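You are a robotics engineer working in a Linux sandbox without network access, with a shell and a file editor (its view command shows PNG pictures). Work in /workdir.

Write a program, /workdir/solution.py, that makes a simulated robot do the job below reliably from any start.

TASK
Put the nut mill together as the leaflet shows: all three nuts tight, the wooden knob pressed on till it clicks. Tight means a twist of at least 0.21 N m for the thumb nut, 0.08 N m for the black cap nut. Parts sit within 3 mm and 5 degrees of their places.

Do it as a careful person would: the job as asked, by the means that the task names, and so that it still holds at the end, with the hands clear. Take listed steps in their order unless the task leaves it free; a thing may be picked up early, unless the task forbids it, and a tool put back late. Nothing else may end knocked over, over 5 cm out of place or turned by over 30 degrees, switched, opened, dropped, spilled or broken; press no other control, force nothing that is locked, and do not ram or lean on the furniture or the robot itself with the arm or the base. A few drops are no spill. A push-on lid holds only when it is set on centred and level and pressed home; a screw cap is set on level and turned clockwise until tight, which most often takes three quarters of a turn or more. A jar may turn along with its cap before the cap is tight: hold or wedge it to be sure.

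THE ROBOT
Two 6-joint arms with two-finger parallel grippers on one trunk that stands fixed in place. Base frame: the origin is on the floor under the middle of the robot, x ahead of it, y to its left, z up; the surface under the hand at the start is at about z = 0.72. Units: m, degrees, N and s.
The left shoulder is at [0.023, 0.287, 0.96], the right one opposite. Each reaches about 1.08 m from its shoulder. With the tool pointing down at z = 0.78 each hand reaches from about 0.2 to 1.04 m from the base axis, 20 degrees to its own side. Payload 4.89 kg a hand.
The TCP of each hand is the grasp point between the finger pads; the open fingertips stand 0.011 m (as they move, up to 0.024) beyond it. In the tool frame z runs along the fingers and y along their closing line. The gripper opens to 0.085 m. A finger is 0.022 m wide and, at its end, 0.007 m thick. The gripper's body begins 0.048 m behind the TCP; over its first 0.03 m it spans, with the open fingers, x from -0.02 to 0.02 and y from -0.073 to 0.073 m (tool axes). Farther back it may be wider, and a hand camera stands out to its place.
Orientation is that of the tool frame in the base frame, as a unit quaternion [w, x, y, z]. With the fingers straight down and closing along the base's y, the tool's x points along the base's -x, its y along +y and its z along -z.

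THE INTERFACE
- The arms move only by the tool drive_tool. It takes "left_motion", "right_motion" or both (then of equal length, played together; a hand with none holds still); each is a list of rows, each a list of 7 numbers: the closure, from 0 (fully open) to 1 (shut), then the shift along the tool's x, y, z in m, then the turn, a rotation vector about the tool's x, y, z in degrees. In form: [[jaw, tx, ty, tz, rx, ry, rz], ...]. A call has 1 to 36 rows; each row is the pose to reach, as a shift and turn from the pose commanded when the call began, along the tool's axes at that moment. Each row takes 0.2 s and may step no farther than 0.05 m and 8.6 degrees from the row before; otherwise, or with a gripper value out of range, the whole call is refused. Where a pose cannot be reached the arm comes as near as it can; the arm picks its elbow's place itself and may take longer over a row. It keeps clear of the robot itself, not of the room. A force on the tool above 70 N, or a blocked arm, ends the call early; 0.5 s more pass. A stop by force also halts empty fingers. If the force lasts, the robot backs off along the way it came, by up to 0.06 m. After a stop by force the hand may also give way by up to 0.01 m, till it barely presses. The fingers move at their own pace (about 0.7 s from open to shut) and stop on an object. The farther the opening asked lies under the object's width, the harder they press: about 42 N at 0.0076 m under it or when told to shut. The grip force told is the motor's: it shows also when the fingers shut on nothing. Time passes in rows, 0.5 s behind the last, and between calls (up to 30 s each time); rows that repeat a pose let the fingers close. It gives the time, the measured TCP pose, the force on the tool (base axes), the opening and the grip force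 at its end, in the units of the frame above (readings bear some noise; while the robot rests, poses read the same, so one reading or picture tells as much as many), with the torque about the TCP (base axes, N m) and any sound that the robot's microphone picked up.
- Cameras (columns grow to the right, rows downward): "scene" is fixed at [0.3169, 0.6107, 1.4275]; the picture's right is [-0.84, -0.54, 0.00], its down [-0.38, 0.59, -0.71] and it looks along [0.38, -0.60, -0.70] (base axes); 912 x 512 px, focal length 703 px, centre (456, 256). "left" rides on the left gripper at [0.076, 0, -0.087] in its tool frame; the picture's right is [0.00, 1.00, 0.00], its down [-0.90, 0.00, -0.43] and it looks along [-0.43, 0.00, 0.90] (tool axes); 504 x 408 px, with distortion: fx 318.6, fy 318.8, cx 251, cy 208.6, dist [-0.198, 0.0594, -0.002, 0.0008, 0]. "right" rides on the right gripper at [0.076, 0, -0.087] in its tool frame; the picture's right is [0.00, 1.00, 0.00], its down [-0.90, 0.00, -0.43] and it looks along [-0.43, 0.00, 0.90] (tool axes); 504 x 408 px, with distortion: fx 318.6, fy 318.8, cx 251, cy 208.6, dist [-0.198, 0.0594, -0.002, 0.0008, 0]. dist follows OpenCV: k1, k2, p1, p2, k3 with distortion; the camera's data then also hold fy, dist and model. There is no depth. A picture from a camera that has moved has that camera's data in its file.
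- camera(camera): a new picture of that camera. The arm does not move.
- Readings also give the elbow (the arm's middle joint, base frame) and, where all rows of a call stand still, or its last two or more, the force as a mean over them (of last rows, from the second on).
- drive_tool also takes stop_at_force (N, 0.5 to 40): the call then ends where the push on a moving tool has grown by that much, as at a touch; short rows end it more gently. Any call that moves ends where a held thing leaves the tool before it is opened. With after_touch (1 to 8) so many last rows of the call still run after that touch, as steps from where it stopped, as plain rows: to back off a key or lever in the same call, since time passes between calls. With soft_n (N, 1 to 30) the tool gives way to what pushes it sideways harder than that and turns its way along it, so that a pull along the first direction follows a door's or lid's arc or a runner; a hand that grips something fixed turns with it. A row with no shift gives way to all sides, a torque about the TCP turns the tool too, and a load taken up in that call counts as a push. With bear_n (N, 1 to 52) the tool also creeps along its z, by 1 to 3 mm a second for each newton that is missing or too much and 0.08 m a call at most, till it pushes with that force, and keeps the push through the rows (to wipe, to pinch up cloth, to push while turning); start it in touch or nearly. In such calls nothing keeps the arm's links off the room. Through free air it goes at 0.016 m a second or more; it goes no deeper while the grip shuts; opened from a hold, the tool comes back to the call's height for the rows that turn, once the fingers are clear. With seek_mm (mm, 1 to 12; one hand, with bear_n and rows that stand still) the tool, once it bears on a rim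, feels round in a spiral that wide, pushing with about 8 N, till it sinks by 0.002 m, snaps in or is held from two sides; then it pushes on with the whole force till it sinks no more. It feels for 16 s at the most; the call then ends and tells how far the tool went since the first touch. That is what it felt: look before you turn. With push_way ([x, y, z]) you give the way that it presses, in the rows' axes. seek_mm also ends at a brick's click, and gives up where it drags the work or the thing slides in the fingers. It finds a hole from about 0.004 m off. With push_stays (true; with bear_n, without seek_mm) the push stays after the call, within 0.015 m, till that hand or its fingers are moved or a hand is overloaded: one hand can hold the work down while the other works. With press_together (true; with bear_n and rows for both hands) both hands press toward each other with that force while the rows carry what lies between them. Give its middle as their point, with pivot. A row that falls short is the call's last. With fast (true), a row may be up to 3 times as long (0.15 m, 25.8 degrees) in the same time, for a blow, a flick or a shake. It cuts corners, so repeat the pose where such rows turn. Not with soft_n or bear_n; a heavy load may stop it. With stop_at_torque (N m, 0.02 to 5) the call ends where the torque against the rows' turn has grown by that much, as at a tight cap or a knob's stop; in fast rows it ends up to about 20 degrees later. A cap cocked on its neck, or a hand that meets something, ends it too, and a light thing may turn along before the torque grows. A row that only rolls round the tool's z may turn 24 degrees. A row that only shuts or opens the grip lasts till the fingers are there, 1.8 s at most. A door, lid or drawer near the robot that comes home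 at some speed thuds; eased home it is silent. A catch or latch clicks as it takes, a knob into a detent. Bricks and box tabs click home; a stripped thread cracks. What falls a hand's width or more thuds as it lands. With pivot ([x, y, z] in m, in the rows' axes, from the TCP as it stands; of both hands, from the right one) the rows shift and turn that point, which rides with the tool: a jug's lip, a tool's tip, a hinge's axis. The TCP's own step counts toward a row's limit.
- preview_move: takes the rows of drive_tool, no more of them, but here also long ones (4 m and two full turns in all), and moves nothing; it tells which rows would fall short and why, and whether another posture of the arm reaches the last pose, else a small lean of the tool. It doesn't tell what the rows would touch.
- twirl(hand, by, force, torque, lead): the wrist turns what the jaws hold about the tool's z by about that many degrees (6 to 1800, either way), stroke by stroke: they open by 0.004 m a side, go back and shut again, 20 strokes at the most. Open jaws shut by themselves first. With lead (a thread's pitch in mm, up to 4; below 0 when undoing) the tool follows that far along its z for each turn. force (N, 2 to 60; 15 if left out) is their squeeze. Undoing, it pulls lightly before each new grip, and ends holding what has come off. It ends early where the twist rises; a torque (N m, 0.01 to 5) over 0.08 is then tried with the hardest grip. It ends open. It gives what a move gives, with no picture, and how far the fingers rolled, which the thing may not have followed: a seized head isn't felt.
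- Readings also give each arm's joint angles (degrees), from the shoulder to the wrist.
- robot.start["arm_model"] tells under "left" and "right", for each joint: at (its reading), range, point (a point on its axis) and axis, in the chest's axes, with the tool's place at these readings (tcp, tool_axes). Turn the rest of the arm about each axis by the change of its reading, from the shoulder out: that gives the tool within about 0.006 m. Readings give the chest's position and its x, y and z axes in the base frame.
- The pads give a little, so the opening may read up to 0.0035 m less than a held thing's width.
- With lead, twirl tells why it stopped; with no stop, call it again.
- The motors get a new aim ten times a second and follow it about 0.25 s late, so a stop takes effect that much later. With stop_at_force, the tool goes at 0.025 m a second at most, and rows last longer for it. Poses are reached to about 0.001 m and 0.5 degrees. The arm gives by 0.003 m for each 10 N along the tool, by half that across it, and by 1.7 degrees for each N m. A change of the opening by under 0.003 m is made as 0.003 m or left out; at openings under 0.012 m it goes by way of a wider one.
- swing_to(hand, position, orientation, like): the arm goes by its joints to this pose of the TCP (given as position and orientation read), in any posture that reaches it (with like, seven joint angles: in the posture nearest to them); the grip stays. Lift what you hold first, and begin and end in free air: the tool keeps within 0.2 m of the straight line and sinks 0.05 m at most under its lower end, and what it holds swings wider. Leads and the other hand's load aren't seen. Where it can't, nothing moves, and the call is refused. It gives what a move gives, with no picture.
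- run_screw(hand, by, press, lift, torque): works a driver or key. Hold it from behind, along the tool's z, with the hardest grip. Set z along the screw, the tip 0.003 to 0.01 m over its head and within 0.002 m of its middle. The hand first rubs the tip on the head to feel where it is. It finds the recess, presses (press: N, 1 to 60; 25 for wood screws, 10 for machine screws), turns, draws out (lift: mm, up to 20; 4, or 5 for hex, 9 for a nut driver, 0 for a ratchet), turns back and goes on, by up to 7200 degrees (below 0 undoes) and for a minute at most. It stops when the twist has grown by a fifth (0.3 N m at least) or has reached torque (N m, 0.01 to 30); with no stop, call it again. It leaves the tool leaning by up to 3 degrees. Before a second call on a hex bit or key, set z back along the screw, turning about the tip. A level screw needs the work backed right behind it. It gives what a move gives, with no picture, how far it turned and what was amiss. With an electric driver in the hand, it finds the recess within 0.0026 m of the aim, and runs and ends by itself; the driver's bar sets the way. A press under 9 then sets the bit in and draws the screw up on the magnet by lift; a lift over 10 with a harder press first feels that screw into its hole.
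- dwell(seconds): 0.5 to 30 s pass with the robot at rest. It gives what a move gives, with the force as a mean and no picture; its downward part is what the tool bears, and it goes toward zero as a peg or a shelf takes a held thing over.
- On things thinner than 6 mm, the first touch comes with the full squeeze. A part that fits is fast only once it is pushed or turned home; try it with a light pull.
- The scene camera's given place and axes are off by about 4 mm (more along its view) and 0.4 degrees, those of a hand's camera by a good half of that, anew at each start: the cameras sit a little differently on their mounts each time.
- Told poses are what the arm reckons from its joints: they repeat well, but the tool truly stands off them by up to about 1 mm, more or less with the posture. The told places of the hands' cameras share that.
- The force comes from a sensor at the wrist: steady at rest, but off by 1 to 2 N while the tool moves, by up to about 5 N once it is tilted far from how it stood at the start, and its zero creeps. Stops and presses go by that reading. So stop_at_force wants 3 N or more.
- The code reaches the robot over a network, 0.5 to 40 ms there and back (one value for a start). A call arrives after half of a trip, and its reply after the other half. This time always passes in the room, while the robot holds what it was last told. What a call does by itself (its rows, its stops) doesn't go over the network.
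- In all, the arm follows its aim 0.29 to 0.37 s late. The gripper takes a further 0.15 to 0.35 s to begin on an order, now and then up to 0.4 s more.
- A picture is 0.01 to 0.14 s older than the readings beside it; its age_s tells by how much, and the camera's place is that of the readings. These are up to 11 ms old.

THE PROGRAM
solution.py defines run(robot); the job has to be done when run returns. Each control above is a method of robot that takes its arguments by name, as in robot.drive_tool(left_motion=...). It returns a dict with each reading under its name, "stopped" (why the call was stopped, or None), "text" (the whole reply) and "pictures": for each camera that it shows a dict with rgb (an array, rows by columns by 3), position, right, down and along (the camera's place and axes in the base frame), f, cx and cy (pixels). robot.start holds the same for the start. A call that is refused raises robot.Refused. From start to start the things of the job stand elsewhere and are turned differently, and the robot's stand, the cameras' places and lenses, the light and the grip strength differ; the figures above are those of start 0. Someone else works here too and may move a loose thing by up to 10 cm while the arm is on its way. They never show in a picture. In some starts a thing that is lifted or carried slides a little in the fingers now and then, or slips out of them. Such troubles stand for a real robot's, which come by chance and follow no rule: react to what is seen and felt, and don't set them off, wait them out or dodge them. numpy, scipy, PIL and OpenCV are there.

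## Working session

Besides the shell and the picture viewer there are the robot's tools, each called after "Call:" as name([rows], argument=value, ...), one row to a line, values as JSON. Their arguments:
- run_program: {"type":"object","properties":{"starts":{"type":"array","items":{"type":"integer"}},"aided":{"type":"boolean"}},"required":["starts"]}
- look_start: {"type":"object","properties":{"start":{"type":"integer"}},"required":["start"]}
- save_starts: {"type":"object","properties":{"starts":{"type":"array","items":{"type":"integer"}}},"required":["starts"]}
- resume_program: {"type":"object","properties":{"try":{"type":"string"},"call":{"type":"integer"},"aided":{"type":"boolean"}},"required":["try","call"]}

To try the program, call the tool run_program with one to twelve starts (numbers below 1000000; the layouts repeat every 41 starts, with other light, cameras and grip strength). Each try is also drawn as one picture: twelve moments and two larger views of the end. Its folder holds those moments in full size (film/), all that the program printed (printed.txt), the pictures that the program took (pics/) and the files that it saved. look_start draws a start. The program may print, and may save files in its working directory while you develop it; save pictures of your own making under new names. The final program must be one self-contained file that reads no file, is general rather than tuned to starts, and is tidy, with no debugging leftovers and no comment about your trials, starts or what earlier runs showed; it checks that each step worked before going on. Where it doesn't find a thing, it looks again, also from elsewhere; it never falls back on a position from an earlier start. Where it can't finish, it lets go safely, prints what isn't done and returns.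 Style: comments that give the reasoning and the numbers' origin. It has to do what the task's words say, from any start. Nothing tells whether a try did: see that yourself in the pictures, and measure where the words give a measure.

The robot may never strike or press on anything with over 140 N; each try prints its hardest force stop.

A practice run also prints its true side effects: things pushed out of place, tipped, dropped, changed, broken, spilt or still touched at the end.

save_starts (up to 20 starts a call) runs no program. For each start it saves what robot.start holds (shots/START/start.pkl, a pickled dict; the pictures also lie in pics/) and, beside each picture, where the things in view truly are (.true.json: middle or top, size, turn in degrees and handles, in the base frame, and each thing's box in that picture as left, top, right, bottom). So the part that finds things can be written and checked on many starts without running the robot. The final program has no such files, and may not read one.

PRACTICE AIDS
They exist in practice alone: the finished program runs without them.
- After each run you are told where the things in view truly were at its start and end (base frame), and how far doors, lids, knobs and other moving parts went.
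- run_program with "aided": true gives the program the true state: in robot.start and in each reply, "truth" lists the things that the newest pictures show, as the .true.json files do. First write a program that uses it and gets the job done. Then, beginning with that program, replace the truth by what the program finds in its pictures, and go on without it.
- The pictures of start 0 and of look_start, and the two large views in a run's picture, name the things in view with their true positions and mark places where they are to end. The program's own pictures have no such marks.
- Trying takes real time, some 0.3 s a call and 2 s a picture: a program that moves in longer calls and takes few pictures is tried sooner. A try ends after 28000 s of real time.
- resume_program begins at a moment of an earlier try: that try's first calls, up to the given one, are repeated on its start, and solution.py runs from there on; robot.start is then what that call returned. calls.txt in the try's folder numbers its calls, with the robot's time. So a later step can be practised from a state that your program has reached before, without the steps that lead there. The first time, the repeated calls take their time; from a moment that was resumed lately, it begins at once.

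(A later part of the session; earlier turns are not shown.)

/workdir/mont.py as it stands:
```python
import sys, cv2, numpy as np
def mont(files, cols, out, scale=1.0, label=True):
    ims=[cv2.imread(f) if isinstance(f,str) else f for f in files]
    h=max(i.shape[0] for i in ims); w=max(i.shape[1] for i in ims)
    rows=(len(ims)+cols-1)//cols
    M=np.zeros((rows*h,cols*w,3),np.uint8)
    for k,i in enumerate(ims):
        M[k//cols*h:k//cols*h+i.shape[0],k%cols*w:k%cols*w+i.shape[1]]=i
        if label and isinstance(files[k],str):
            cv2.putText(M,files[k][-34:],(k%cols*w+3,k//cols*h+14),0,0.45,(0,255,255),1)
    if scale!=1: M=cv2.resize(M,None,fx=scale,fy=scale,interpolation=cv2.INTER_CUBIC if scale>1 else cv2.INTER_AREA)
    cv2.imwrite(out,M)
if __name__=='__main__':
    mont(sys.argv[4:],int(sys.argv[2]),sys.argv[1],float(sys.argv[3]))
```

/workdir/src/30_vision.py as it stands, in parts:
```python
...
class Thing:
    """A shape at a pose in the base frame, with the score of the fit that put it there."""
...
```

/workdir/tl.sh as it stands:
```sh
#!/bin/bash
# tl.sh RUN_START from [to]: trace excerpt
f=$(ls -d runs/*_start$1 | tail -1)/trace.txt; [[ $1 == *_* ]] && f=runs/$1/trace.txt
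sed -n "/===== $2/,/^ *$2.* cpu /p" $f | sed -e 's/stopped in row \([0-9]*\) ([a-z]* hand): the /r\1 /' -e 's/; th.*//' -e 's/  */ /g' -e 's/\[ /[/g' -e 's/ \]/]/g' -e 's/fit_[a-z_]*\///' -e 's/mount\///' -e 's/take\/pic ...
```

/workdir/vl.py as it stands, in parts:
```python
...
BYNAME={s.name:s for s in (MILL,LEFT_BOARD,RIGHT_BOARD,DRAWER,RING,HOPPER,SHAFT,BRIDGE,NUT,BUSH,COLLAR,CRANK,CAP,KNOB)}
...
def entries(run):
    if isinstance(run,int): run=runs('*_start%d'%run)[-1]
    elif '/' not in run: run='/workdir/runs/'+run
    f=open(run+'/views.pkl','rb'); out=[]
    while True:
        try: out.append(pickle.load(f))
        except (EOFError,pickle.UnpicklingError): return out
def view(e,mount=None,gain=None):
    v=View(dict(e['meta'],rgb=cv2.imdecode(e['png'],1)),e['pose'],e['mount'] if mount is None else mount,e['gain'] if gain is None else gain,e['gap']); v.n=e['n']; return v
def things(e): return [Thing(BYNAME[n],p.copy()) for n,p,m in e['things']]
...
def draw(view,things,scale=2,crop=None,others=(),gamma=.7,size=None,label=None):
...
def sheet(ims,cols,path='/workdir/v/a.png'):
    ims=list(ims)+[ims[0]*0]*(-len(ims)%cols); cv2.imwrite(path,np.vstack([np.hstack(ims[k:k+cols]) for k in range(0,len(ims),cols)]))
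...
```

```bash
cd /workdir; ./tl.sh 146 "knob" 175 | grep -v "look_at\|park/go" | head -90
```

```text
===== knob
 fit mill body refit_mill [118] score 0.51 moved [-0.1 0.1 0.] 0.1d ERR [0.3 0.1 -0.4] tilt 0/0
 best crank find_crank [118] score 0.39 moved [0.1 -0. -0.] 0.8d ERR [0.2 0.9 1.8] tilt 0/2
 best crank find_crank [118] score 0.48 moved [-0.3 0.3 -0.] 0.6d ERR [-0.1 1.2 1.8] tilt 0/2
 settle knob [119, 120] score 0.52 [286. -83.9 20.1] ERR [0.2 0.2 -0.] tilt 82/82
 settle knob [119, 120] score 0.52 [286. -83.9 20.1] ERR [0.2 0.2 0.] tilt 82/82
 PLAN knob right cost 2.2/1.1 width 28 lean 37 -> 45 grip [-14.8 0. 32.3]
1360.9 r [274.5 -99. 125.7] off [0.3 0.1 -0.] 0.2d F [0.6 0.6 0.9] Mz -0.01 gap 39.4 pick/go 
1365.4 r [239.7 -97.6 84.8] off [0.4 0.6 -0.1] 0.1d F [0.6 0.4 0.2] Mz -0.03 gap 39.4 pick/go 
 fit knob pick [121] score 0.49 moved [0.1 0.5 -0.] 0.0d ERR [0.3 0.7 0.] tilt 82/82
1368.8 r [274.1 -87.2 37.1] off [0.1 -0.2 0.4] 0.2d F [0.6 0.5 0.9] Mz -0.04 gap 39.4 pick/close_in 
1370.1 r [274.1 -87.2 37.] off [0.1 -0.2 0.3] 0.2d F [0.6 0. 0.6] Mz -0.03 gap 27.5 pick/set_jaws 
 load knob 122 score 0.40 moved [0.3 0. 0.3] ERR [-0.7 0.3 -0.] tilt 82/83
 TEST DROP knob from 69
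1371.8 r [274.2 -87.5 105.7] off [-0.3 0. -0.2] 0.1d F [0.7 0.1 0.4] Mz -0.05 gap 27.5 insert/carry 
1373.1 r [274.1 -87.5 105.8] off [-0.2 0.1 0.] 0.0d F [0.8 -0.1 0.2] Mz -0.04 gap 34.0 insert/carry/set_jaws 
1374.6 r [274.1 -87.5 105.8] off [-0.1 0.1 0.] 0.0d F [0.2 -0.2 0.4] Mz 0.00 gap 0.0 insert/carry/set_jaws 
TROUBLE test drop of the knob insert/carry
1376.2 r [274.1 -87.5 105.8] off [-0. 0. 0.] 0.0d F [0.6 0.1 0.6] Mz -0.03 gap 40.1 recover/let_go/set_jaws 
1377.9 r [240.1 -97.6 153.5] off [0.6 -0.2 -0.4] 0.0d F [0.6 0.2 0.4] Mz -0.04 gap 40.1 recover/let_go/back_off 
 fit mill body refit_mill [123] score 0.44 moved [-0.1 0.7 0.1] 0.7d ERR [0.2 0.8 -0.3] tilt 0/0
 fit mill body refit_mill [124] score 0.52 moved [-0.3 -0.9 0.1] 0.3d ERR [-0.1 -0.1 -0.2] tilt 0/0
 best crank find_crank [124] score 0.50 moved [-0.3 -0.1 -1.2] 1.7d ERR [-0.2 0.5 0.8] tilt 2/2
 best crank find_crank [124] score 0.61 moved [-0.1 0.1 0.] 0.3d ERR [-0.3 0.6 0.8] tilt 2/2
 found knob score 0.63 [792.3 -385. 741.3] yaw 150 ERR [-0.7 0. 0.3] tilt 83/82
 settle knob [131, 132] score 0.57 [262.4 -80.9 20.] ERR [-0.9 -0.1 0.] tilt 83/82
 settle knob [131, 132] score 0.58 [262.4 -80.9 20.] ERR [-0.8 -0.1 -0.] tilt 83/82
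 PLAN knob right cost 2.2/1.1 width 28 lean 38 -> 46 grip [-14.8 0. 32.3]
1428.0 r [213.6 -89.8 83.5] off [0.1 0.5 -0.3] 0.2d F [0.7 -0.4 0.1] Mz -0.02 gap 40.1 pick/go 
 fit knob pick [133] score 0.48 moved [0.1 0.4 -0.] 0.0d ERR [-0.8 0.3 -0.] tilt 83/82
1431.3 r [249.6 -82.8 36.3] off [0.3 0.1 -0.1] 0.2d F [0.3 0.4 0.9] Mz 0.00 gap 40.1 pick/close_in 
1432.7 r [249.6 -82.7 36.3] off [0.4 0.1 -0.1] 0.3d F [0.2 0.3 0.7] Mz 0.01 gap 27.5 pick/set_jaws 
 load knob 134 score 0.37 moved [0.5 -0.2 0.4] ERR [-0.5 -0.2 -0.] tilt 83/83
1438.8 r [101.4 3.7 256.7] off [0.6 -0.2 -0.2] 0.5d F [-0.2 1.5 1.2] Mz -0.02 gap 27.5 insert/carry/carry/go 
 reload knob 135 score 0.06/0.16 moved [-1.2 0.6 -0.1] 25.7d ERR [-0.8 1.1 -0.2] tilt 27/4
 best crank insert [135] score 0.39 moved [-0.2 -1.3 -0.7] 0.9d ERR [-0.5 -0.7 0.2] tilt 2/2
1443.6 r [96.4 2.6 238.2] off [0.2 -1.3 19.2] 0.2d F [0.1 1.3 3.3] Mz 0.02 gap 27.5 insert/slide STOP r15 force on the tool 
1460.9 r [96.5 1.7 235.3] off [-0.9 -0.1 -2.9] 1.1d F [0.7 -1.1 9.3] Mz 0.06 gap 27.2 insert/slide/press {'the right tool went since the first touch': '[-0.0007, 0.0, -0.0024]
1462.2 r [95. 1.6 235.4] off [-0.1 0.8 16.3] 1.2d F [0.5 3.1 4.9] Mz 0.03 gap 27.2 insert/slide STOP r4 force on the tool 
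1477.0 r [101.1 1.1 222.] off [-0.6 -6.1 -13.3] 2.6d F [0.7 0.8 4.9] Mz 0.06 gap 27.2 insert/slide/press STOP stopped in row 3 (right hand): it sank and bears again, or is hel
1477.9 r [102.1 1.4 221.2] off [0.2 -1.1 2.4] 0.5d F [0.5 -2.1 7.7] Mz 0.11 gap 27.2 insert/slide 
 reload knob 136 score 0.07/0.13 moved [0. 0. 0.] 0.0d ERR [-0.3 1.1 -4.2] tilt 2/36
1480.8 r [102.2 1.3 221.7] off [0.1 -1.2 2.9] 0.4d F [0.6 1.5 1.9] Mz 0.06 gap 40.1 let_go/set_jaws {'heard': 'thud'}
1482.5 r [122.8 5.4 273.9] off [-0.4 0.4 -2.2] 0.2d F [0.4 1.3 1.] Mz 0.03 gap 40.1 let_go/back_off {'heard': 'thud, thud, thud, thud'}
 best crank mount [137] score 0.42 moved [-2.5 -0.1 0.] 4.9d ERR [-1. -0.8 0.2] tilt 2/2
 fit knob height_above [137] score 0.05 moved [0.1 0. 2.4] 0.4d ERR [676.5 813.3 850.2] tilt 2/172
TROUBLE the knob doesn't sit right mount
1484.8 r [143.8 10.8 329.4] off [0.6 0.6 -1.4] 0.3d F [0.3 1.8 1.4] Mz 0.02 gap 40.1 recover/back_off {'heard': 'thud'}
 fit mill body refit_mill [138] score 0.40 moved [0.3 -0. -0.] 0.2d ERR [0.2 -0.2 -0.3] tilt 0/0
 fit mill body refit_mill [139] score 0.58 moved [-0.1 -0.3 0.1] 0.1d ERR [0. -0.5 -0.2] tilt 0/0
 best crank find_crank [139] score 0.53 moved [-2.7 -0.5 -1.] 5.1d ERR [-0.6 -0.2 1.] tilt 1/2
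 best crank find_crank [139] score 0.71 moved [0.1 -0.1 -0.1] 0.4d ERR [-0.5 -0.3 1.] tilt 1/2
 settle knob [140, 141] score 0.02 [84.8 3.5 205.9] ERR [864.7 941.9 913.6] tilt 21/82
 settle knob [140, 141] score 0.05 [89.5 -2.1 210.2] ERR [859.1 937.4 917.9] tilt 111/82
 settle knob [140, 141] score 0.05 [120.7 32.1 14.5] ERR [892.8 905. 722.3] tilt 107/82
 settle knob [140, 141] score 0.05 [121.5 6.7 16.4] ERR [867.4 904.7 724.1] tilt 53/82
 found knob score 0.05 [907.8 -246. 735.3] yaw -9 ERR [892.8 905. 722.3] tilt 107/82
 found knob score 0.11 [665.9 -430. 741.] yaw 167 ERR [650.9 721. 728.] tilt 30/82
 settle knob [148, 149] score 0.03 [306.9 -210.2 19.9] ERR [646.8 723.8 727.9] tilt 31/82
 settle knob [148, 149] score 0.04 [313.4 -204. 13.2] ERR [652.8 717.2 721.2] tilt 104/82
 settle knob [148, 149] score 0.16 [256.6 -156. 16.6] ERR [701.9 772.9 724.6] tilt 73/82
 settle knob [148, 149] score 0.14 [261.8 -155.9 15.6] ERR [701.9 767.7 723.5] tilt 81/82
 found knob score 0.16 [716.9 -378.1 737.6] yaw -63 ERR [701.9 772.9 724.6] tilt 73/82
 found knob score 0.09 [698.2 -407.9 732.2] yaw 176 ERR [683.2 743.1 719.2] tilt 78/82
 found knob score 0.13 [733.1 -373.5 734.1] yaw -174 ERR [718.1 777.5 721.1] tilt 81/82
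 settle knob [156, 157] score 0.03 [248.8 -141.1 7.8] ERR [717. 780.4 715.8] tilt 72/82
 settle knob [156, 157] score 0.11 [249.9 -146.1 17.] ERR [711.9 779.4 725.] tilt 72/82
 settle knob [156, 157] score 0.09 [255.9 -146. 17.] ERR [712. 773.4 725.] tilt 52/82
 settle knob [156, 157] score 0.11 [249.6 -146.1 16.9] ERR [712. 779.8 724.8] tilt 72/82
 found knob score 0.11 [727. -371.2 737.8] yaw 99 ERR [712. 779.8 724.8] tilt 72/82
 found knob score 0.09 [866.6 -221.1 931.1] yaw 116 ERR [851.6 929.9 918.1] tilt 12/82
 found knob score 0.08 [849. 363.3 732.7] yaw -86 ERR [834. 1514.3 719.7] tilt 99/82
 found knob score 0.13 [734.4 85. 737.9] yaw -178 ERR [719.4 1236. 724.9] tilt 105/82
 settle knob [170, 171] score 0.04 [-209. -144.9 19.] ERR [722.5 1238.2 725.7] tilt 109/82
 settle knob [170, 171] score 0.03 [-211.4 -146.3 18.9] ERR [721.1 1240.6 725.7] tilt 92/82
 settle knob [170, 171] score 0.08 [-157. -166.6 21.8] ERR [699.7 1186.7 728.7] tilt 32/82
 settle knob [170, 171] score 0.06 [-237.8 -165.9 20.9] ERR [702.1 1267.4 727.6] tilt 61/82
 found knob score 0.08 [714.7 35.7 741.7] yaw -114 ERR [699.7 1186.7 728.7] tilt 32/82
 found knob score 0.13 [705.3 -325.4 737.2] yaw 93 ERR [690.3 825.6 724.2] tilt 64/82
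 settle knob [172, 173] score 0.05 [205.8 -172.2 20.4] ERR [686.7 824.1 728.2] tilt 46/82
 settle knob [172, 173] score 0.04 [205.2 -172.3 20.3] ERR [686.6 824.6 728.1] tilt 42/82
 settle knob [172, 173] score 0.09 [260.7 -146. 13.6] ERR [711.9 768.6 721.6] tilt 75/82
 settle knob [172, 173] score 0.10 [238.1 -156.9 16.6] ERR [701.5 791.5 724.5] tilt 126/82
 found knob score 0.10 [716.5 -359.5 737.5] yaw -2 ERR [701.5 791.5 724.5] tilt 126/82
TROUBLE the knob is not to be seen locate
1794.9 r [250.5 -83.1 116.4] off [-0.1 -0.7 -0.6] 0.4d F [-0.2 1.7 0.9] Mz 0.15 gap 85.3 recover/back_off 
 fit mill body refit_mill [174] score 0.49 moved [-0.4 0. -0.] 0.0d ERR [-0.3 -0.5 -0.2] tilt 0/0
TIME CAP
```

```bash
cd /workdir; cat > t60.py <<'EOF'
from vl import *
import sys
E=entries(int(sys.argv[1]))
ims=[]
for n in map(int,sys.argv[2:]):
    e=E[n]; v=view(e); th=things(e)
    ts=[th[0]]+[t for t,x in zip(th,e['things']) if x[2]]
    if e['load']: ts=[Thing(BYNAME[e['load'][0]], v.tool@e['load'][1])]+ts
    ims.append(draw(v,ts,2,others=ts,size=620,label=str(n)))
sheet(ims,3)
EOF
python t60.py 146 134 135 136; cat src/30_vision.py; grep -h "reload" runs/02[12]_start*/trace.txt | awk '{print}' | sed 's/  */ /g' | awk '{for(i=1;i<=NF;i++) if($i=="score"){split($(i+1),a,"/"); if (a[2]>1.15*a[1]+0.03 || a[1]<0.2) print}}' | cut -c1-130
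```

```text
# ---------------------------------------------------------------- pictures

# The hand camera's nominal place on the tool, from the robot's description.
NOMINAL_MOUNT = frame((0.0757, 0, -0.087), np.array([Y, unit((-0.903, 0, -0.4295)), unit((-0.4295, 0, 0.903))]).T)

# Mean and spread of each material's colour: log brightness, log red/green, log green/blue.
COLOURS = {
    "pine": (4.89, 0.15, 0.33, 0.22, 0.03, 0.05), "beech": (4.50, 0.25, 0.47, 0.42, 0.05, 0.08),
    "black": (4.03, 0.00, 0.00, 0.22, 0.04, 0.07), "white": (5.21, 0.01, 0.06, 0.22, 0.03, 0.04),
    "blue": (4.50, -0.32, -0.41, 0.30, 0.12, 0.10), "brass": (4.30, 0.24, 0.91, 0.40, 0.07, 0.19),
    "brown": (4.12, 0.37, 0.33, 0.32, 0.07, 0.11), "red": (4.04, 1.04, 0.25, 0.30, 0.23, 0.12),
    "steel": (4.70, 0.01, 0.04, 0.50, 0.05, 0.08), "table": (3.70, 0.26, 0.18, 0.30, 0.09, 0.09)}
# Shade darkens every material and deepens its hue, so the three numbers vary together.
SHADING = np.array([[1, -0.55, -0.5], [-0.55, 1, 0.7], [-0.5, 0.7, 1]])
PINE_RGB = np.array([150, 127, 89])  # the boards' colour under the light that these numbers stand for


def sample(image, pixels, interpolation=cv2.INTER_LINEAR):
    """The image's values at an array of (column, row) positions."""
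    flat = pixels.reshape(-1, 2).astype(np.float32)
    padded = np.vstack([flat, np.zeros((256 - len(flat) % 256, 2), np.float32)]).reshape(-1, 256, 2)
    values = cv2.remap(image, padded, None, interpolation, borderMode=cv2.BORDER_REPLICATE)
    return values.reshape(-1, *image.shape[2:])[:len(flat)].reshape(pixels.shape[:-1] + image.shape[2:])


def rim_match(inside, outside):
    """From 0.3 to 1: how well a shape's likeness on the two sides of an edge suits its outline.
    It tells the outline from glints within it and from shadows beside it."""
    inside, outside = inside / np.float32(255), outside / np.float32(255)
    return 0.3 + 0.35 * np.sqrt(inside) + 0.35 * np.sqrt(np.maximum(inside - outside, 0))


class View:
    """One picture of a hand camera, with the tool's pose and the opening at that moment."""

    def __init__(self, picture, tool, mount, gain, gap):
        self.rgb = np.asarray(picture["rgb"], np.uint8)
        # The camera's told axes have one more digit than the tool's, so they give the tool's orientation.
        axes = Rotation.from_matrix(np.array([picture["right"], picture["down"], picture["along"]]).T).as_matrix()
        self.tool = frame(tool[:3, 3], axes @ NOMINAL_MOUNT[:3, :3].T)
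        self.mount, self.gain, self.gap = mount, gain, gap
        self.focal = np.array([picture["f"], picture.get("fy", picture["f"])])
        self.centre = np.array([picture["cx"], picture["cy"]])
        self.lens = np.asarray(picture.get("dist", np.zeros(5)), float)
        self.size = np.array(self.rgb.shape[1::-1])

    @property
    def pose(self):
        return self.tool @ self.mount

    def project(self, points):
        """Pixels of points that are given in the camera's frame; those far out of view land off the picture."""
        depth = np.maximum(points[..., 2], 0.005)
        x, y = points[..., 0] / depth, points[..., 1] / depth
        r2 = np.minimum(x * x + y * y, 2.0)
        k1, k2, p1, p2, k3 = self.lens
        radial = 1 + r2 * (k1 + r2 * (k2 + r2 * k3))
        return np.stack([x * radial + 2 * p1 * x * y + p2 * (r2 + 2 * x * x),
                         y * radial + p1 * (r2 + 2 * y * y) + 2 * p2 * x * y], -1) * self.focal + self.centre

    def pixels(self, points):
        return self.project(apply(inverse(self.pose), points))

    def unblocked(self):
        """1 where the picture shows the room, 0 at its border and on the hand's own fingers."""
        mask = np.ones(self.rgb.shape[:2], np.uint8)
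        to_camera = inverse(self.mount)
        for side in (1, -1):
            for solid in finger_shape(round(self.gap / MM)).solids:
                corners = [np.c_[solid.outline.loops[0], np.full(len(solid.outline.loops[0]), height)]
                           for height in (solid.bottom, solid.top)]
                corners = apply(solid.at, np.vstack(corners)) * (1, side, 1)
                if len(corners) > 12:
                    corners = corners[np.abs(corners[:, 1]) > self.gap / 2 - MM]
                pixels = self.project(apply(to_camera, corners))
                cv2.fillConvexPoly(mask, cv2.convexHull(np.round(pixels).astype(np.int32)), 0)
        mask[[0, -1], :] = mask[:, [0, -1]] = 0
        return cv2.erode(mask, np.ones((5, 5), np.uint8)).astype(np.float32)

    def slopes(self):
        """The picture's gradient to the right and downward, per colour, relative to the local brightness."""
        smooth = cv2.GaussianBlur(self.rgb.astype(np.float32), (0, 0), 0.7)
        level = cv2.GaussianBlur(smooth.mean(2), (0, 0), 6)[..., None] + 25
        return [cv2.Scharr(smooth, cv2.CV_32F, *way, scale=1 / 32) / level for way in ((1, 0), (0, 1))]

    def grain(self):
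        """The gradient that noise alone gives: most of a picture is plain."""
        return float(np.percentile(np.linalg.norm(self.slopes[0], axis=2), 40)) + 0.003

    def materials(self):
        """For each material: how likely each pixel shows it (0 to 255). Glints give the colours long tails."""
        logs = np.log(cv2.blur(self.rgb, (2, 2)) * self.gain.astype(np.float32) + 8)
        features = logs @ np.array([[1 / 3, 1, 0], [1 / 3, -1, 1], [1 / 3, 0, -1]], np.float32)
        whiten, odds = np.linalg.cholesky(np.linalg.inv(SHADING)).astype(np.float32), {}
        for name, numbers in COLOURS.items():
            mean, spread = np.array(numbers, np.float32).reshape(2, 3)
            off = (features - mean) @ (whiten / spread[:, None])
            odds[name] = (1 + np.einsum("ijk,ijk->ij", off, off) / 5) ** -4 / spread.prod()
        total = sum(odds.values())
        # Black and white are steel's own darkest and brightest looks, and brass too is white where a lamp glares on it.
        odds["steel"] = odds["steel"] + odds["black"] + odds["white"]
        odds["brass"] = odds["brass"] + 0.5 * odds["white"]
        odds["wood"] = odds.pop("pine") + odds.pop("beech")  # a colour cast turns one into the other
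        return {name: (255 * value / total).astype(np.uint8) for name, value in odds.items()}

    def likeness(self, shape):
        """How likely each pixel shows one of the shape's materials (0 to 255)."""
        return functools.reduce(cv2.add, (self.materials[colour] for colour in shape.colours))

    def outline_maps(self, shape, low, high):
        """For a window of the picture and each of 16 directions of the outward normal: how well an
        outline of the shape runs through or right beside each pixel."""
        window = np.s_[low[1]:high[1], low[0]:high[0]]
        gx, gy = (slope[window] for slope in self.slopes)
        ways = np.c_[np.cos(np.arange(16) * np.pi / 8), np.sin(np.arange(16) * np.pi / 8)].astype(np.float32)
        across = [np.linalg.norm(gx * c + gy * s, axis=2) for c, s in ways[:8]]
        clear = [np.maximum(across[k] - 1.2 * across[k - 4] - self.grain, 0) for k in range(8)]
        own = self.likeness(shape)[window]
        beside = [cv2.warpAffine(own, np.c_[np.eye(2), -2 * way], own.shape[::-1]) for way in ways]
        return np.array([cv2.blur(clear[k % 8] / (clear[k % 8] + 0.05) * rim_match(beside[k - 8], beside[k]), (3, 3))
                         for k in range(16)])

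    def edge_peaks(self, shape, pixels, normals, reach):
        """Along each normal: the offsets (pixels) of the three strongest edges, and their strengths from 0 to 1."""
        offsets = np.arange(-reach - 0.5, reach + 0.6, 0.5)
        tangents = normals[:, ::-1] * (1, -1)
        line = pixels[:, None] + offsets[:, None] * normals[:, None]
        lines = np.array([line + side * tangents[:, None] for side in (-0.7, 0.7)])
        gx, gy = (sample(slope, lines, cv2.INTER_CUBIC).mean(0) for slope in self.slopes)
        across = np.linalg.norm(gx * normals[:, None, :1] + gy * normals[:, None, 1:], axis=2)
        along = np.linalg.norm(gx * tangents[:, None, :1] + gy * tangents[:, None, 1:], axis=2)
        left, mid, right = across[:, :-2], across[:, 1:-1], across[:, 2:]
        clear = np.maximum(mid - 1.2 * along[:, 1:-1] - self.grain, 0)
        strength = np.where((mid > left) & (mid >= right), clear / (clear + 0.03), 0)
        strength *= rim_match(*sample(self.likeness(shape), np.array([line[:, 1:-1] + side * normals[:, None] for side in (-2, 2)])))
        place = offsets[1:-1] + 0.25 * (left - right) / np.minimum(left - 2 * mid + right, -1e-9)
        best = np.argsort(-strength, 1)[:, :3]
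        return np.take_along_axis(np.clip(place, -reach - 1, reach + 1), best, 1), np.take_along_axis(strength, best, 1)


# ---------------------------------------------------------------- fitting shapes to pictures

class Thing:
    """A shape at a pose in the base frame, with the score of the fit that put it there."""

    def __init__(self, shape, pose, score=0.0):
        self.shape, self.pose, self.score = shape, pose, score

    @property
    def middle(self):
        return apply(self.pose, self.shape.middle)

    @property
    def axis(self):
        return self.pose[:3, 2]

    def distance(self, points):
        return self.shape.distance(apply(inverse(self.pose), points))


def in_sight(points, eye, things):
    """Which of the points no thing hides from the eye."""
    shown = np.ones(len(points), bool)
    for thing in things:
        into = inverse(thing.pose)
        shown[shown] = ~thing.shape.hides(apply(into, points[shown]), apply(into, eye))
    return shown


def outline_in(view, thing, others=()):
    """The thing's edge points that show in this view, in its own frame: place, direction and weight."""
    eye = view.pose[:3, 3]
    points, tangents, weights = thing.shape.contour(apply(inverse(thing.pose), eye))
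    placed = apply(thing.pose, points)
    shown = sample(view.unblocked, view.pixels(placed)) > 0.99
    shown[shown] = in_sight(placed[shown], eye, others)
    return points[shown], tangents[shown], weights[shown]


def linearise(view, pose, points, tangents):
    """Pixels and normals of edge points, and how far each moves along its normal per m of shift in the camera's frame."""
    to_camera = inverse(view.pose) @ pose
    seen = apply(to_camera, points)
    pixels = view.project(seen)
    rates = np.stack([(view.project(seen + 1e-5 * axis) - pixels) / 1e-5 for axis in (X, Y, Z)], -1)
    normals = unit(np.einsum("nij,nj->ni", rates, tangents @ to_camera[:3, :3].T))[:, ::-1] * (1, -1)
    return seen, pixels, normals, np.einsum("ni,nij->nj", normals, rates)


def robust_step(rates, offsets, strengths, weights, stiffness, pull, width):
    """The change of the unknowns that lays most edge points on edges; each may choose among its peaks."""
    step, rows = np.zeros(rates.shape[1]), np.arange(len(rates))
    for _ in range(4):
        misses = offsets - (rates @ step)[:, None]
        merit = strengths / (1 + (misses / width) ** 2) ** 2
        chosen = np.argmax(merit, 1)
        weighted = rates.T * (merit[rows, chosen] * weights / max(width, 1.0) ** 2)
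        step = np.linalg.solve(weighted @ rates + stiffness, weighted @ offsets[rows, chosen] + pull)
    return step, weighted @ rates


FINE = (3.0, 1.5, 0.9, 0.6, 0.6)  # how far off (pixels) an edge may lie in each round of a fit


def fit(shape, pose, views, slack, others=(), widths=FINE, at=None):
    """Moves a shape's pose until its edges lie on those of the pictures; gives the pose and its score.

    slack: how far it may plausibly be off, in mm along and degrees about the axes of the frame `at`
    (if none is given: the base's axes, at the shape's middle)."""
    stiffness = np.diag(1 / (np.array(slack, float) * np.repeat((MM, np.pi / 180), 3)) ** 2)
    at = frame(apply(pose, shape.middle)) if at is None else at
    start = own = inverse(at) @ pose
    for round_, width in enumerate(widths):
        if round_ % 2 == 0:
            outlines = [outline_in(view, Thing(shape, at @ own), others) for view in views]
        blocks = []
        for view, (points, tangents, weights) in zip(views, outlines):
            if len(points):
                _, pixels, normals, rates = linearise(view, at @ own, points, tangents)
                rates = rates @ (inverse(view.pose) @ at)[:3, :3]
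                blocks.append((np.c_[rates, np.cross(apply(own, points), rates)],
                               *view.edge_peaks(shape, pixels, normals, np.ceil(2 * width + 0.5)), weights))
        if not blocks:
            return pose, 0.0
        rates, offsets, strengths, weights = (np.concatenate(column) for column in zip(*blocks))
        step, _ = robust_step(rates, offsets, strengths, weights, stiffness, -stiffness @ unscrew(own @ inverse(start)), width)
        own = screw(step) @ own
    support = np.max(strengths * np.exp(-0.5 * ((offsets - (rates @ step)[:, None]) / 0.8) ** 2), 1)
    return at @ own, float(support @ weights / (weights.sum() + 5))


def best_fit(shape, starts, views, slack, others=(), widths=FINE):
    """The best of the fits from several starts, and its score. The slack counts in the shape's own frame."""
    return max((fit(shape, start, views, slack, others, widths, start) for start in starts), key=lambda pair: pair[1])


def calibrate(mount, things, views, widths=(4.0, 2.5, 1.5, 1.0, 0.7, 0.6, 0.6)):
    """Fits the camera's place on the tool together with the things' poses; both are changed in place."""
    units = np.repeat((MM, np.pi / 180), 3)
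    stiffness = np.diag(np.r_[(2.5, 2.5, 2.5, 0.3, 0.3, 0.3) * units, np.tile(10 * units, len(things))] ** -2.0)
    for width in widths:
        blocks = []
        for view, (k, thing) in itertools.product(views, enumerate(things, 1)):
            points, tangents, weights = outline_in(view, thing, [other for other in things if other is not thing])
            if len(points):
                seen, pixels, normals, rates = linearise(view, thing.pose, points, tangents)
                own = rates @ (inverse(view.pose) @ thing.pose)[:3, :3]
                row = np.zeros((len(points), len(stiffness)))
                row[:, :6] = -np.c_[rates, np.cross(seen, rates)]
                row[:, 6 * k:6 * k + 6] = np.c_[own, np.cross(points, own)]
                blocks.append((row, *view.edge_peaks(thing.shape, pixels, normals, np.ceil(2 * width + 0.5)), weights))
        pull = -stiffness[:, :6] @ unscrew(inverse(NOMINAL_MOUNT) @ mount)
        step, _ = robust_step(*(np.concatenate(column) for column in zip(*blocks)), stiffness, pull, width)
        mount[:] = mount @ screw(step[:6])
        for k, thing in enumerate(things, 1):
            thing.pose = thing.pose @ screw(step[6 * k:6 * k + 6])
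 reload grinding shaft 54 score 0.22/0.29 moved [ 1.7 -0.7 1.9] 2.6d ERR [ 0.1 -1.6 -0.5] tilt 2/2
 reload collar 81 score 0.02/0.62 moved [ 0.2 0. -3.3] 1.5d ERR [-0.2 0.2 0.2] tilt 1/0
 reload drawer 26 score 0.14/0.21 moved [ 0.1 -0.6 6.3] 1.3d ERR [-0.3 -1. -1.9] tilt 2/1
 reload grinding ring 33 score 0.22/0.48 moved [-0.2 0. 0.7] 3.7d ERR [ 0.2 0. -0.4] tilt 4/4
 reload drawer 29 score 0.25/0.47 moved [0.1 0.2 5.5] 6.6d ERR [-0.2 0.9 1.6] tilt 10/12
 reload grinding ring 37 score 0.08/0.42 moved [-0.5 0.1 -2.4] 1.7d ERR [-0.4 0.5 1.6] tilt 2/1
 reload grinding ring 38 score 0.29/0.42 moved [ 0.2 -0. -0.8] 2.0d ERR [-0.7 0.2 1.2] tilt 2/2
 reload grinding shaft 57 score 0.05/0.07 moved [0. 0. 0.] 0.0d ERR [-0.3 0.6 -1.8] tilt 1/3
 reload collar 81 score 0.51/0.62 moved [-0. -0.1 -0.1] 2.9d ERR [0.1 0.4 0. ] tilt 3/0
 reload crank 85 score 0.50/0.61 moved [ 0.5 0.1 -1.9] 0.5d ERR [ 0.2 -0.2 0.8] tilt 0/1
 reload knob 106 score 0.17/0.31 moved [ 0.9 -0. -2.1] 0.8d ERR [-1.1 -0.6 -1.2] tilt 1/1
 reload knob 131 score 0.15/0.21 moved [-0.4 0. -0.6] 0.3d ERR [ 0. -0.1 0.7] tilt 1/2
 reload grinding ring 27 score 0.07/0.40 moved [0.3 0.1 6.4] 8.5d ERR [-0. 0.7 1.1] tilt 1/1
 reload grinding shaft 77 score 0.31/0.57 moved [ 3. -0.5 -0.4] 1.1d ERR [-2.6 0.5 1.7] tilt 1/0
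 reload collar 127 score 0.05/0.52 moved [ 0.3 0. -3. ] 0.6d ERR [-0.1 -0.6 -0.2] tilt 1/0
 reload cap nut 154 score 0.08/0.34 moved [-0.3 0.1 -1.5] 0.2d ERR [-0.3 -1. 0. ] tilt 0/0
 reload knob 171 score 0.38/0.49 moved [-0.7 -0.1 1.7] 1.0d ERR [-0.2 -0.5 -0.8] tilt 2/3
 reload drawer 33 score 0.34/0.43 moved [ 0.2 0.3 -1.2] 2.0d ERR [ 0.2 -0.5 1.9] tilt 5/5
 reload drawer 36 score 0.12/0.18 moved [2.5 0.1 2.3] 16.1d ERR [-1.3 8.7 -4.1] tilt 20/20
 reload thumb nut 87 score 0.21/0.47 moved [-0.1 0.1 -1.7] 1.3d ERR [ 2.5 -0.4 0.3] tilt 1/0
 reload bush 134 score 0.19/0.19 moved [-0. -0. -0.] 0.0d ERR [-1.5 0. 0. ] tilt 0/0
 reload crank 147 score 0.23/0.58 moved [-3.3 0.3 -0.6] 2.8d ERR [0.6 0.6 1.2] tilt 3/3
 reload bush 88 score 0.05/0.14 moved [0. 0. 0.] 0.0d ERR [1.7 0.1 0. ] tilt 0/3
 reload knob 135 score 0.06/0.16 moved [-1.2 0.6 -0.1] 25.7d ERR [-0.8 1.1 -0.2] tilt 27/4
 reload knob 136 score 0.07/0.13 moved [0. 0. 0.] 0.0d ERR [-0.3 1.1 -4.2] tilt 2/36
```

View /workdir/v/a.png

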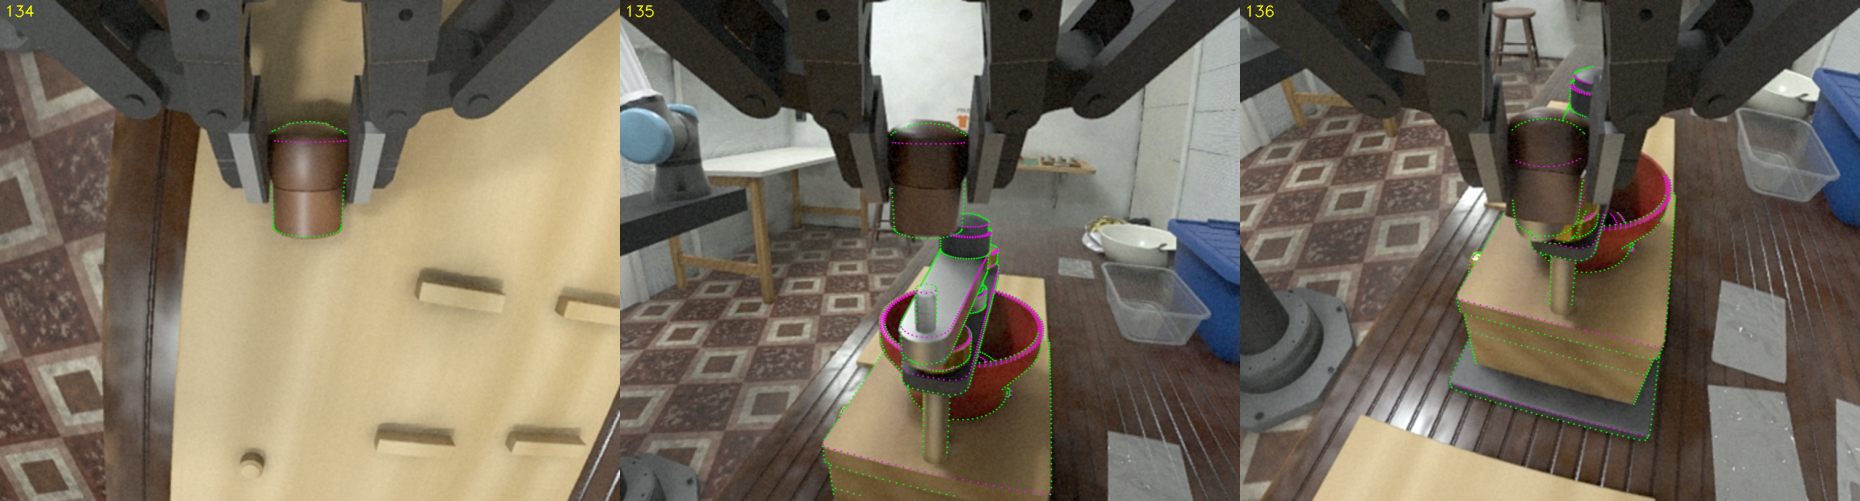

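```bash
cd /workdir; for d in runs/02[12]_start*; do awk -v n=$(basename $d) '/=====/{step=$2" "$3} /slide\/press/{c[step]++; g=1} /reload/{ if(g && step!="") {print n, step, "after grope:", $0}; g=0} /let_go/{g=0}' $d/trace.txt; done | sed 's/  */ /g' | cut -c1-160; echo; grep -h TROUBLE runs/022*/trace.txt | cut -c1-110 | sort | uniq -c; ./tl.sh 124 "grinding shaft" 165 | grep -v "look_at\|park/go" | head -50
```

```text
021_start104 first thumb after grope: reload thumb nut 69 score 0.46/0.46 moved [-0. -0. -0.] 0.0d ERR [ 0.4 -1. -0.1] tilt 0/0
021_start120 bush after grope: reload bush 86 score 0.30/0.30 moved [-0. 0. -0.] 0.0d ERR [ 0. 0.1 -0.9] tilt 0/0
021_start85 drawer after grope: reload drawer 26 score 0.14/0.21 moved [ 0.1 -0.6 6.3] 1.3d ERR [-0.3 -1. -1.9] tilt 2/1
021_start85 grinding ring after grope: reload grinding ring 33 score 0.22/0.48 moved [-0.2 0. 0.7] 3.7d ERR [ 0.2 0. -0.4] tilt 4/4
021_start88 drawer after grope: reload drawer 30 score 0.38/0.40 moved [0.3 0. 0.6] 1.3d ERR [-0.1 0.8 1.2] tilt 1/1
021_start89 drawer after grope: reload drawer 30 score 0.27/0.30 moved [-0.5 -0.3 0.9] 1.0d ERR [0.8 0.7 1. ] tilt 1/2
021_start89 grinding ring after grope: reload grinding ring 37 score 0.08/0.42 moved [-0.5 0.1 -2.4] 1.7d ERR [-0.4 0.5 1.6] tilt 2/1
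021_start89 grinding ring after grope: reload grinding ring 38 score 0.29/0.42 moved [ 0.2 -0. -0.8] 2.0d ERR [-0.7 0.2 1.2] tilt 2/2
021_start89 grinding shaft after grope: reload grinding shaft 57 score 0.05/0.07 moved [0. 0. 0.] 0.0d ERR [-0.3 0.6 -1.8] tilt 1/3
021_start89 knob after grope: reload knob 146 score 0.34/0.35 moved [-0. -0.1 0. ] 0.0d ERR [ 1. 0.9 -0.9] tilt 1/4
021_start92 cap nut after grope: reload cap nut 95 score 0.44/0.47 moved [-0.5 0.2 -0.4] 0.0d ERR [-0. -0.1 0.2] tilt 0/1
021_start96 second thumb after grope: reload thumb nut 62 score 0.40/0.42 moved [-0.3 0. -0.3] 0.0d ERR [ 0.4 0.2 -1.3] tilt 0/0
022_start125 bush after grope: reload bush 90 score 0.25/0.25 moved [0. 0. 0.] 0.0d ERR [ 0.2 -0.3 -0.4] tilt 0/0
022_start125 cap nut after grope: reload cap nut 122 score 0.41/0.42 moved [-0.1 0. -0.1] 0.0d ERR [0.3 0.4 0. ] tilt 1/1
022_start127 cap nut after grope: reload cap nut 115 score 0.33/0.35 moved [-0.1 -0. -0.2] 0.0d ERR [ 0.7 1. -1.1] tilt 1/1
022_start127 knob after grope: reload knob 131 score 0.15/0.21 moved [-0.4 0. -0.6] 0.3d ERR [ 0. -0.1 0.7] tilt 1/2
022_start128 cap nut after grope: reload cap nut 154 score 0.08/0.34 moved [-0.3 0.1 -1.5] 0.2d ERR [-0.3 -1. 0. ] tilt 0/0
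022_start141 drawer after grope: reload drawer 34 score 0.35/0.36 moved [ 0.1 -0.1 -0.4] 2.5d ERR [0.4 0.1 1.9] tilt 1/0
022_start141 drawer after grope: reload drawer 36 score 0.12/0.18 moved [2.5 0.1 2.3] 16.1d ERR [-1.3 8.7 -4.1] tilt 20/20
022_start141 first thumb after grope: reload thumb nut 87 score 0.21/0.47 moved [-0.1 0.1 -1.7] 1.3d ERR [ 2.5 -0.4 0.3] tilt 1/0
022_start145 bush after grope: reload bush 134 score 0.19/0.19 moved [-0. -0. -0.] 0.0d ERR [-1.5 0. 0. ] tilt 0/0
022_start145 cap nut after grope: reload cap nut 155 score 0.45/0.46 moved [-0.1 0.1 -0.2] 0.0d ERR [0.7 0.7 0.3] tilt 0/1
022_start146 bush after grope: reload bush 88 score 0.05/0.14 moved [0. 0. 0.] 0.0d ERR [1.7 0.1 0. ] tilt 0/3
022_start146 knob after grope: reload knob 136 score 0.07/0.13 moved [0. 0. 0.] 0.0d ERR [-0.3 1.1 -4.2] tilt 2/36
022_start154 bush after grope: reload bush 96 score 0.20/0.20 moved [ 0. -0. -0.] 0.0d ERR [-0.3 0.2 -0.7] tilt 0/0
022_start160 first thumb after grope: reload thumb nut 74 score 0.52/0.52 moved [-0. -0.2 -0. ] 0.0d ERR [-0.4 0.6 0.2] tilt 0/0
022_start163 cap nut after grope: reload cap nut 116 score 0.43/0.43 moved [-0. -0. -0.] 0.0d ERR [-0.1 -1.3 -0.5] tilt 0/1

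      1 TROUBLE no grip suits the hopper mount/take
      4 TROUBLE test drop of the bush fit_bush/mount/insert/carry
      1 TROUBLE test drop of the bush fit_bush/mount/take/set_aside/put_down/carry
      1 TROUBLE test drop of the bush fit_drawer/insert_drawer/clear_away/set_aside/put_down/carry
      2 TROUBLE test drop of the cap nut fit_cap/mount/insert/carry
      3 TROUBLE test drop of the collar mount/insert/carry
      1 TROUBLE test drop of the crank fit_crank/mount/insert/carry
      1 TROUBLE test drop of the crank fit_crank/mount/take/set_aside/put_down/carry
      1 TROUBLE test drop of the drawer fit_drawer/insert_drawer/insert/carry
      2 TROUBLE test drop of the grinding ring mount/insert/carry
      1 TROUBLE test drop of the grinding shaft mount/insert/carry
      1 TROUBLE test drop of the grinding shaft mount/take/set_aside/put_down/carry
      2 TROUBLE test drop of the hopper mount/insert/carry
      1 TROUBLE test drop of the knob fit_drawer/insert_drawer/clear_away/set_aside/put_down/carry
      1 TROUBLE test drop of the knob fit_knob/mount/insert/carry
      1 TROUBLE test drop of the thumb nut fit_drawer/insert_drawer/clear_away/set_aside/put_down/carry
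      1 TROUBLE test drop of the thumb nut fit_thumb_nut/mount/insert/carry
      1 TROUBLE the bush isn't where it was fit_drawer/insert_drawer/clear_away/set_aside/pick/pick
      4 TROUBLE the drawer isn't shut fit_drawer
      1 TROUBLE the grinding shaft doesn't sit right mount
      2 TROUBLE the hopper is not to be seen mount/locate
      1 TROUBLE the knob doesn't sit right fit_knob/mount
      1 TROUBLE the knob is not to be seen fit_knob/mount/locate
      1 TROUBLE the knob isn't where it was fit_drawer/insert_drawer/clear_away/set_aside/pick/pick
      1 TROUBLE the left hand didn't get through: stopped in row 6 (left hand): the held thing left the tool; the comm
      1 TROUBLE the right hand didn't get through: stopped in row 6 (right hand): the held thing left the tool; the co
===== grinding shaft
 settle grinding shaft [35, 36] score 0.48 [-336.5 -150.1 16.2] ERR [0. -0.2 0.] tilt 91/91
 PLAN grinding shaft left cost 3.2/1.7 width 12 lean 47 -> 45 grip [-17.3 0. 88.8]
 311.8 l [-275.2 -132.9 73.3] off [0.2 0.2 0.] 0.2d F [-0.5 1.8 -1.6] Mz 0.02 gap 24.4 pick/go 
 fit grinding shaft pick [37] score 0.43 moved [0.6 -0.2 0.] 0.0d ERR [0.6 -0.4 0.] tilt 91/91
 315.1 l [-317.5 -143.7 33.5] off [0.4 -0. 0.7] 0.2d F [-1.1 2.1 -1.4] Mz -0.03 gap 24.4 pick/close_in 
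 316.3 l [-317.5 -143.7 33.5] off [0.4 -0. 0.7] 0.4d F [-1.6 1.7 -1.] Mz -0.09 gap 12.0 pick/set_jaws 
 load grinding shaft 38 score 0.38 moved [0.2 1. 0.1] ERR [0.3 0.3 0.4] tilt 91/91
 TEST DROP grinding shaft from 71
 317.9 l [-318. -143.7 105.4] off [-0.1 0.5 0.9] 0.2d F [-0.2 2.3 -3.7] Mz 0.04 gap 12.0 insert/carry 
 319.1 l [-317.9 -143.5 105.] off [0.1 0.1 0.] 0.1d F [-0.8 1.6 -1.7] Mz -0.04 gap 18.0 insert/carry/set_jaws 
 320.3 l [-317.9 -143.5 105.] off [0.1 0.1 0.] 0.0d F [-0.3 1.5 -1.9] Mz 0.01 gap 0.0 insert/carry/set_jaws 
TROUBLE test drop of the grinding shaft insert/carry
 321.5 l [-317.9 -143.5 105.] off [0. 0. 0.] 0.0d F [-0.6 1.7 -1.7] Mz -0.02 gap 24.0 recover/let_go/set_jaws 
 322.9 l [-274.9 -131.7 145.3] off [0.1 -0.2 -0.1] 0.2d F [-1.4 2.6 -1.8] Mz -0.08 gap 24.0 recover/let_go/back_off 
 fit mill body refit_mill [39] score 0.43 moved [0.5 1. 0.2] 0.1d ERR [0.9 1.1 -0.7] tilt 0/0
 found grinding shaft score 0.45 [613.5 290.3 735.7] yaw -165 ERR [0.5 0.3 0.7] tilt 91/92
 settle grinding shaft [46, 47] score 0.49 [-324.4 -135.2 15.7] ERR [0.8 0.8 -0.3] tilt 91/92
 PLAN grinding shaft right cost 2.0/1.2 width 12 lean 20 -> 9 grip [-17.8 0. 49.]
 409.6 r [-343.9 -170.7 87.] off [-1.4 -0.4 -2.9] 0.2d F [0.3 1.4 -1.1] Mz -0.06 gap 23.6 take/set_aside/pick/pick/go 
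 fit grinding shaft pick [48] score 0.32 moved [-0.8 -1. -0.] 0.0d ERR [0.1 -0.2 -0.2] tilt 91/92
 412.8 r [-338.4 -150.1 32.1] off [0.2 -0.3 -1.3] 0.2d F [0.4 1.5 -0.9] Mz -0.07 gap 23.6 take/set_aside/pick/pick/close_in 
 414.2 r [-338.4 -150.1 32.1] off [0.2 -0.3 -1.3] 0.2d F [0.3 1. -1.1] Mz -0.07 gap 12.0 take/set_aside/pick/pick/set_jaws 
 load grinding shaft 49 score 0.28 moved [0.1 -0.3 -0.] ERR [-0.3 -0.3 -0.3] tilt 91/91
 421.0 r [-209.6 -15.1 59.9] off [-0.5 -0.2 -0.8] 0.1d F [-0.1 1. -1.4] Mz -0.01 gap 12.0 take/set_aside/put_down/carry/carry/go 
 423.7 r [-209.6 -14.7 37.9] off [0. -0.2 5.2] 0.1d F [0.4 1.3 -0.2] Mz 0.00 gap 12.0 take/set_aside/put_down STOP r10 force on the tool 
 425.1 r [-209.5 -14.7 37.9] off [0. -0.1 0.] 0.0d F [-0.3 1.4 0.1] Mz -0.02 gap 24.0 take/set_aside/put_down/let_go/set_jaws 
 426.8 r [-201.4 -18.9 97.7] off [-0.3 0.5 0.6] 0.0d F [0.2 1.2 -0.4] Mz 0.00 gap 24.0 take/set_aside/put_down/let_go/back_off 
 settle grinding shaft [50, 51] score 0.36 [-230.8 -17. 17.7] ERR [0.8 -0.1 -1.6] tilt 96/96
 PLAN grinding shaft left cost 3.5/1.7 width 12 lean 51 -> 45 grip [-17.3 0. 88.8]
 450.2 l [-288.2 17.8 70.8] off [-0.2 -0.2 0.5] 0.3d F [-2.2 -1.1 0.8] Mz 0.16 gap 24.4 pick/go 
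 fit grinding shaft pick [52] score 0.31 moved [-1.5 -1.2 0.] 0.0d ERR [-0.7 -1.3 -1.6] tilt 96/96
 453.7 l [-247. -7.1 32.5] off [0.8 -0.2 -0.3] 0.3d F [-1.6 -0.3 0.8] Mz 0.18 gap 24.4 pick/close_in 
 454.9 l [-247. -7.1 32.4] off [0.8 -0.2 -0.4] 0.3d F [-2.3 0. 0.9] Mz 0.22 gap 12.0 pick/set_jaws 
 load grinding shaft 53 score 0.34 moved [-0. 0.3 -0.1] ERR [-1.9 -1.1 -1.5] tilt 97/96
 463.3 l [5. -15.7 268.7] off [0.4 0.5 0.7] 0.3d F [1.7 1.5 -2.2] Mz -0.03 gap 12.0 insert/carry/carry/go 
 464.3 l [4.7 -16.5 238.8] off [-0.3 0.8 -0.1] 0.2d F [1.7 1.3 -2.1] Mz -0.01 gap 12.0 insert/carry/carry/go 
 reload grinding shaft 54 score 0.32/0.34 moved [-0.1 -0.3 -0.] 1.1d ERR [0.1 -0.4 -0.9] tilt 1/1
 fit mill body refit_mill [54] score 0.47 moved [-0.8 -1.6 0.] 0.0d ERR [0.1 -0.5 -0.7] tilt 0/0
 472.8 l [4.9 -15.6 149.5] off [0.4 0.1 1.5] 0.2d F [1.6 1.8 1.2] Mz 0.04 gap 12.0 insert/slide 
 474.0 l [5.1 -15.9 148.2] off [0.1 -0.1 0.2] 0.1d F [1.7 1.5 -0.5] Mz -0.03 gap 24.4 let_go/set_jaws 
 475.4 l [16.3 -57.3 191.2] off [-0.5 -0.2 0.4] 0.1d F [1.8 1.2 -1.3] Mz -0.01 gap 24.4 let_go/back_off 
 fit mill body refit_mill [55] score 0.45 moved [-0. 0.2 0.3] 0.0d ERR [0.1 -0.3 -0.4] tilt 0/0
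 fit grinding shaft height_above [55] score 0.11 moved [-0.7 0.4 1.] 0.6d ERR [-4.8 -4.8 1.3] tilt 1/5
TROUBLE the grinding shaft doesn't sit right mount
 477.3 l [26.6 -97.2 233.5] off [0.7 0.7 0.2] 0.0d F [0.9 0.8 -1.2] Mz 0.01 gap 24.4 recover/back_off 
 fit mill body refit_mill [56] score 0.40 moved [0.7 1.4 0.1] 0.0d ERR [0.8 1.2 -0.3] tilt 0/0
 settle grinding shaft [57, 58] score 0.20 [-4.2 3.7 130.3] ERR [0.3 0.4 -0.3] tilt 5/5
 settle grinding shaft [57, 58] score 0.13 [32.2 -23.9 28.8] ERR [-26.9 -36. -101.9] tilt 84/5
 settle grinding shaft [57, 58] score 0.16 [-32.4 -25.6 21.3] ERR [-28.4 28.6 -109.5] tilt 91/5
```

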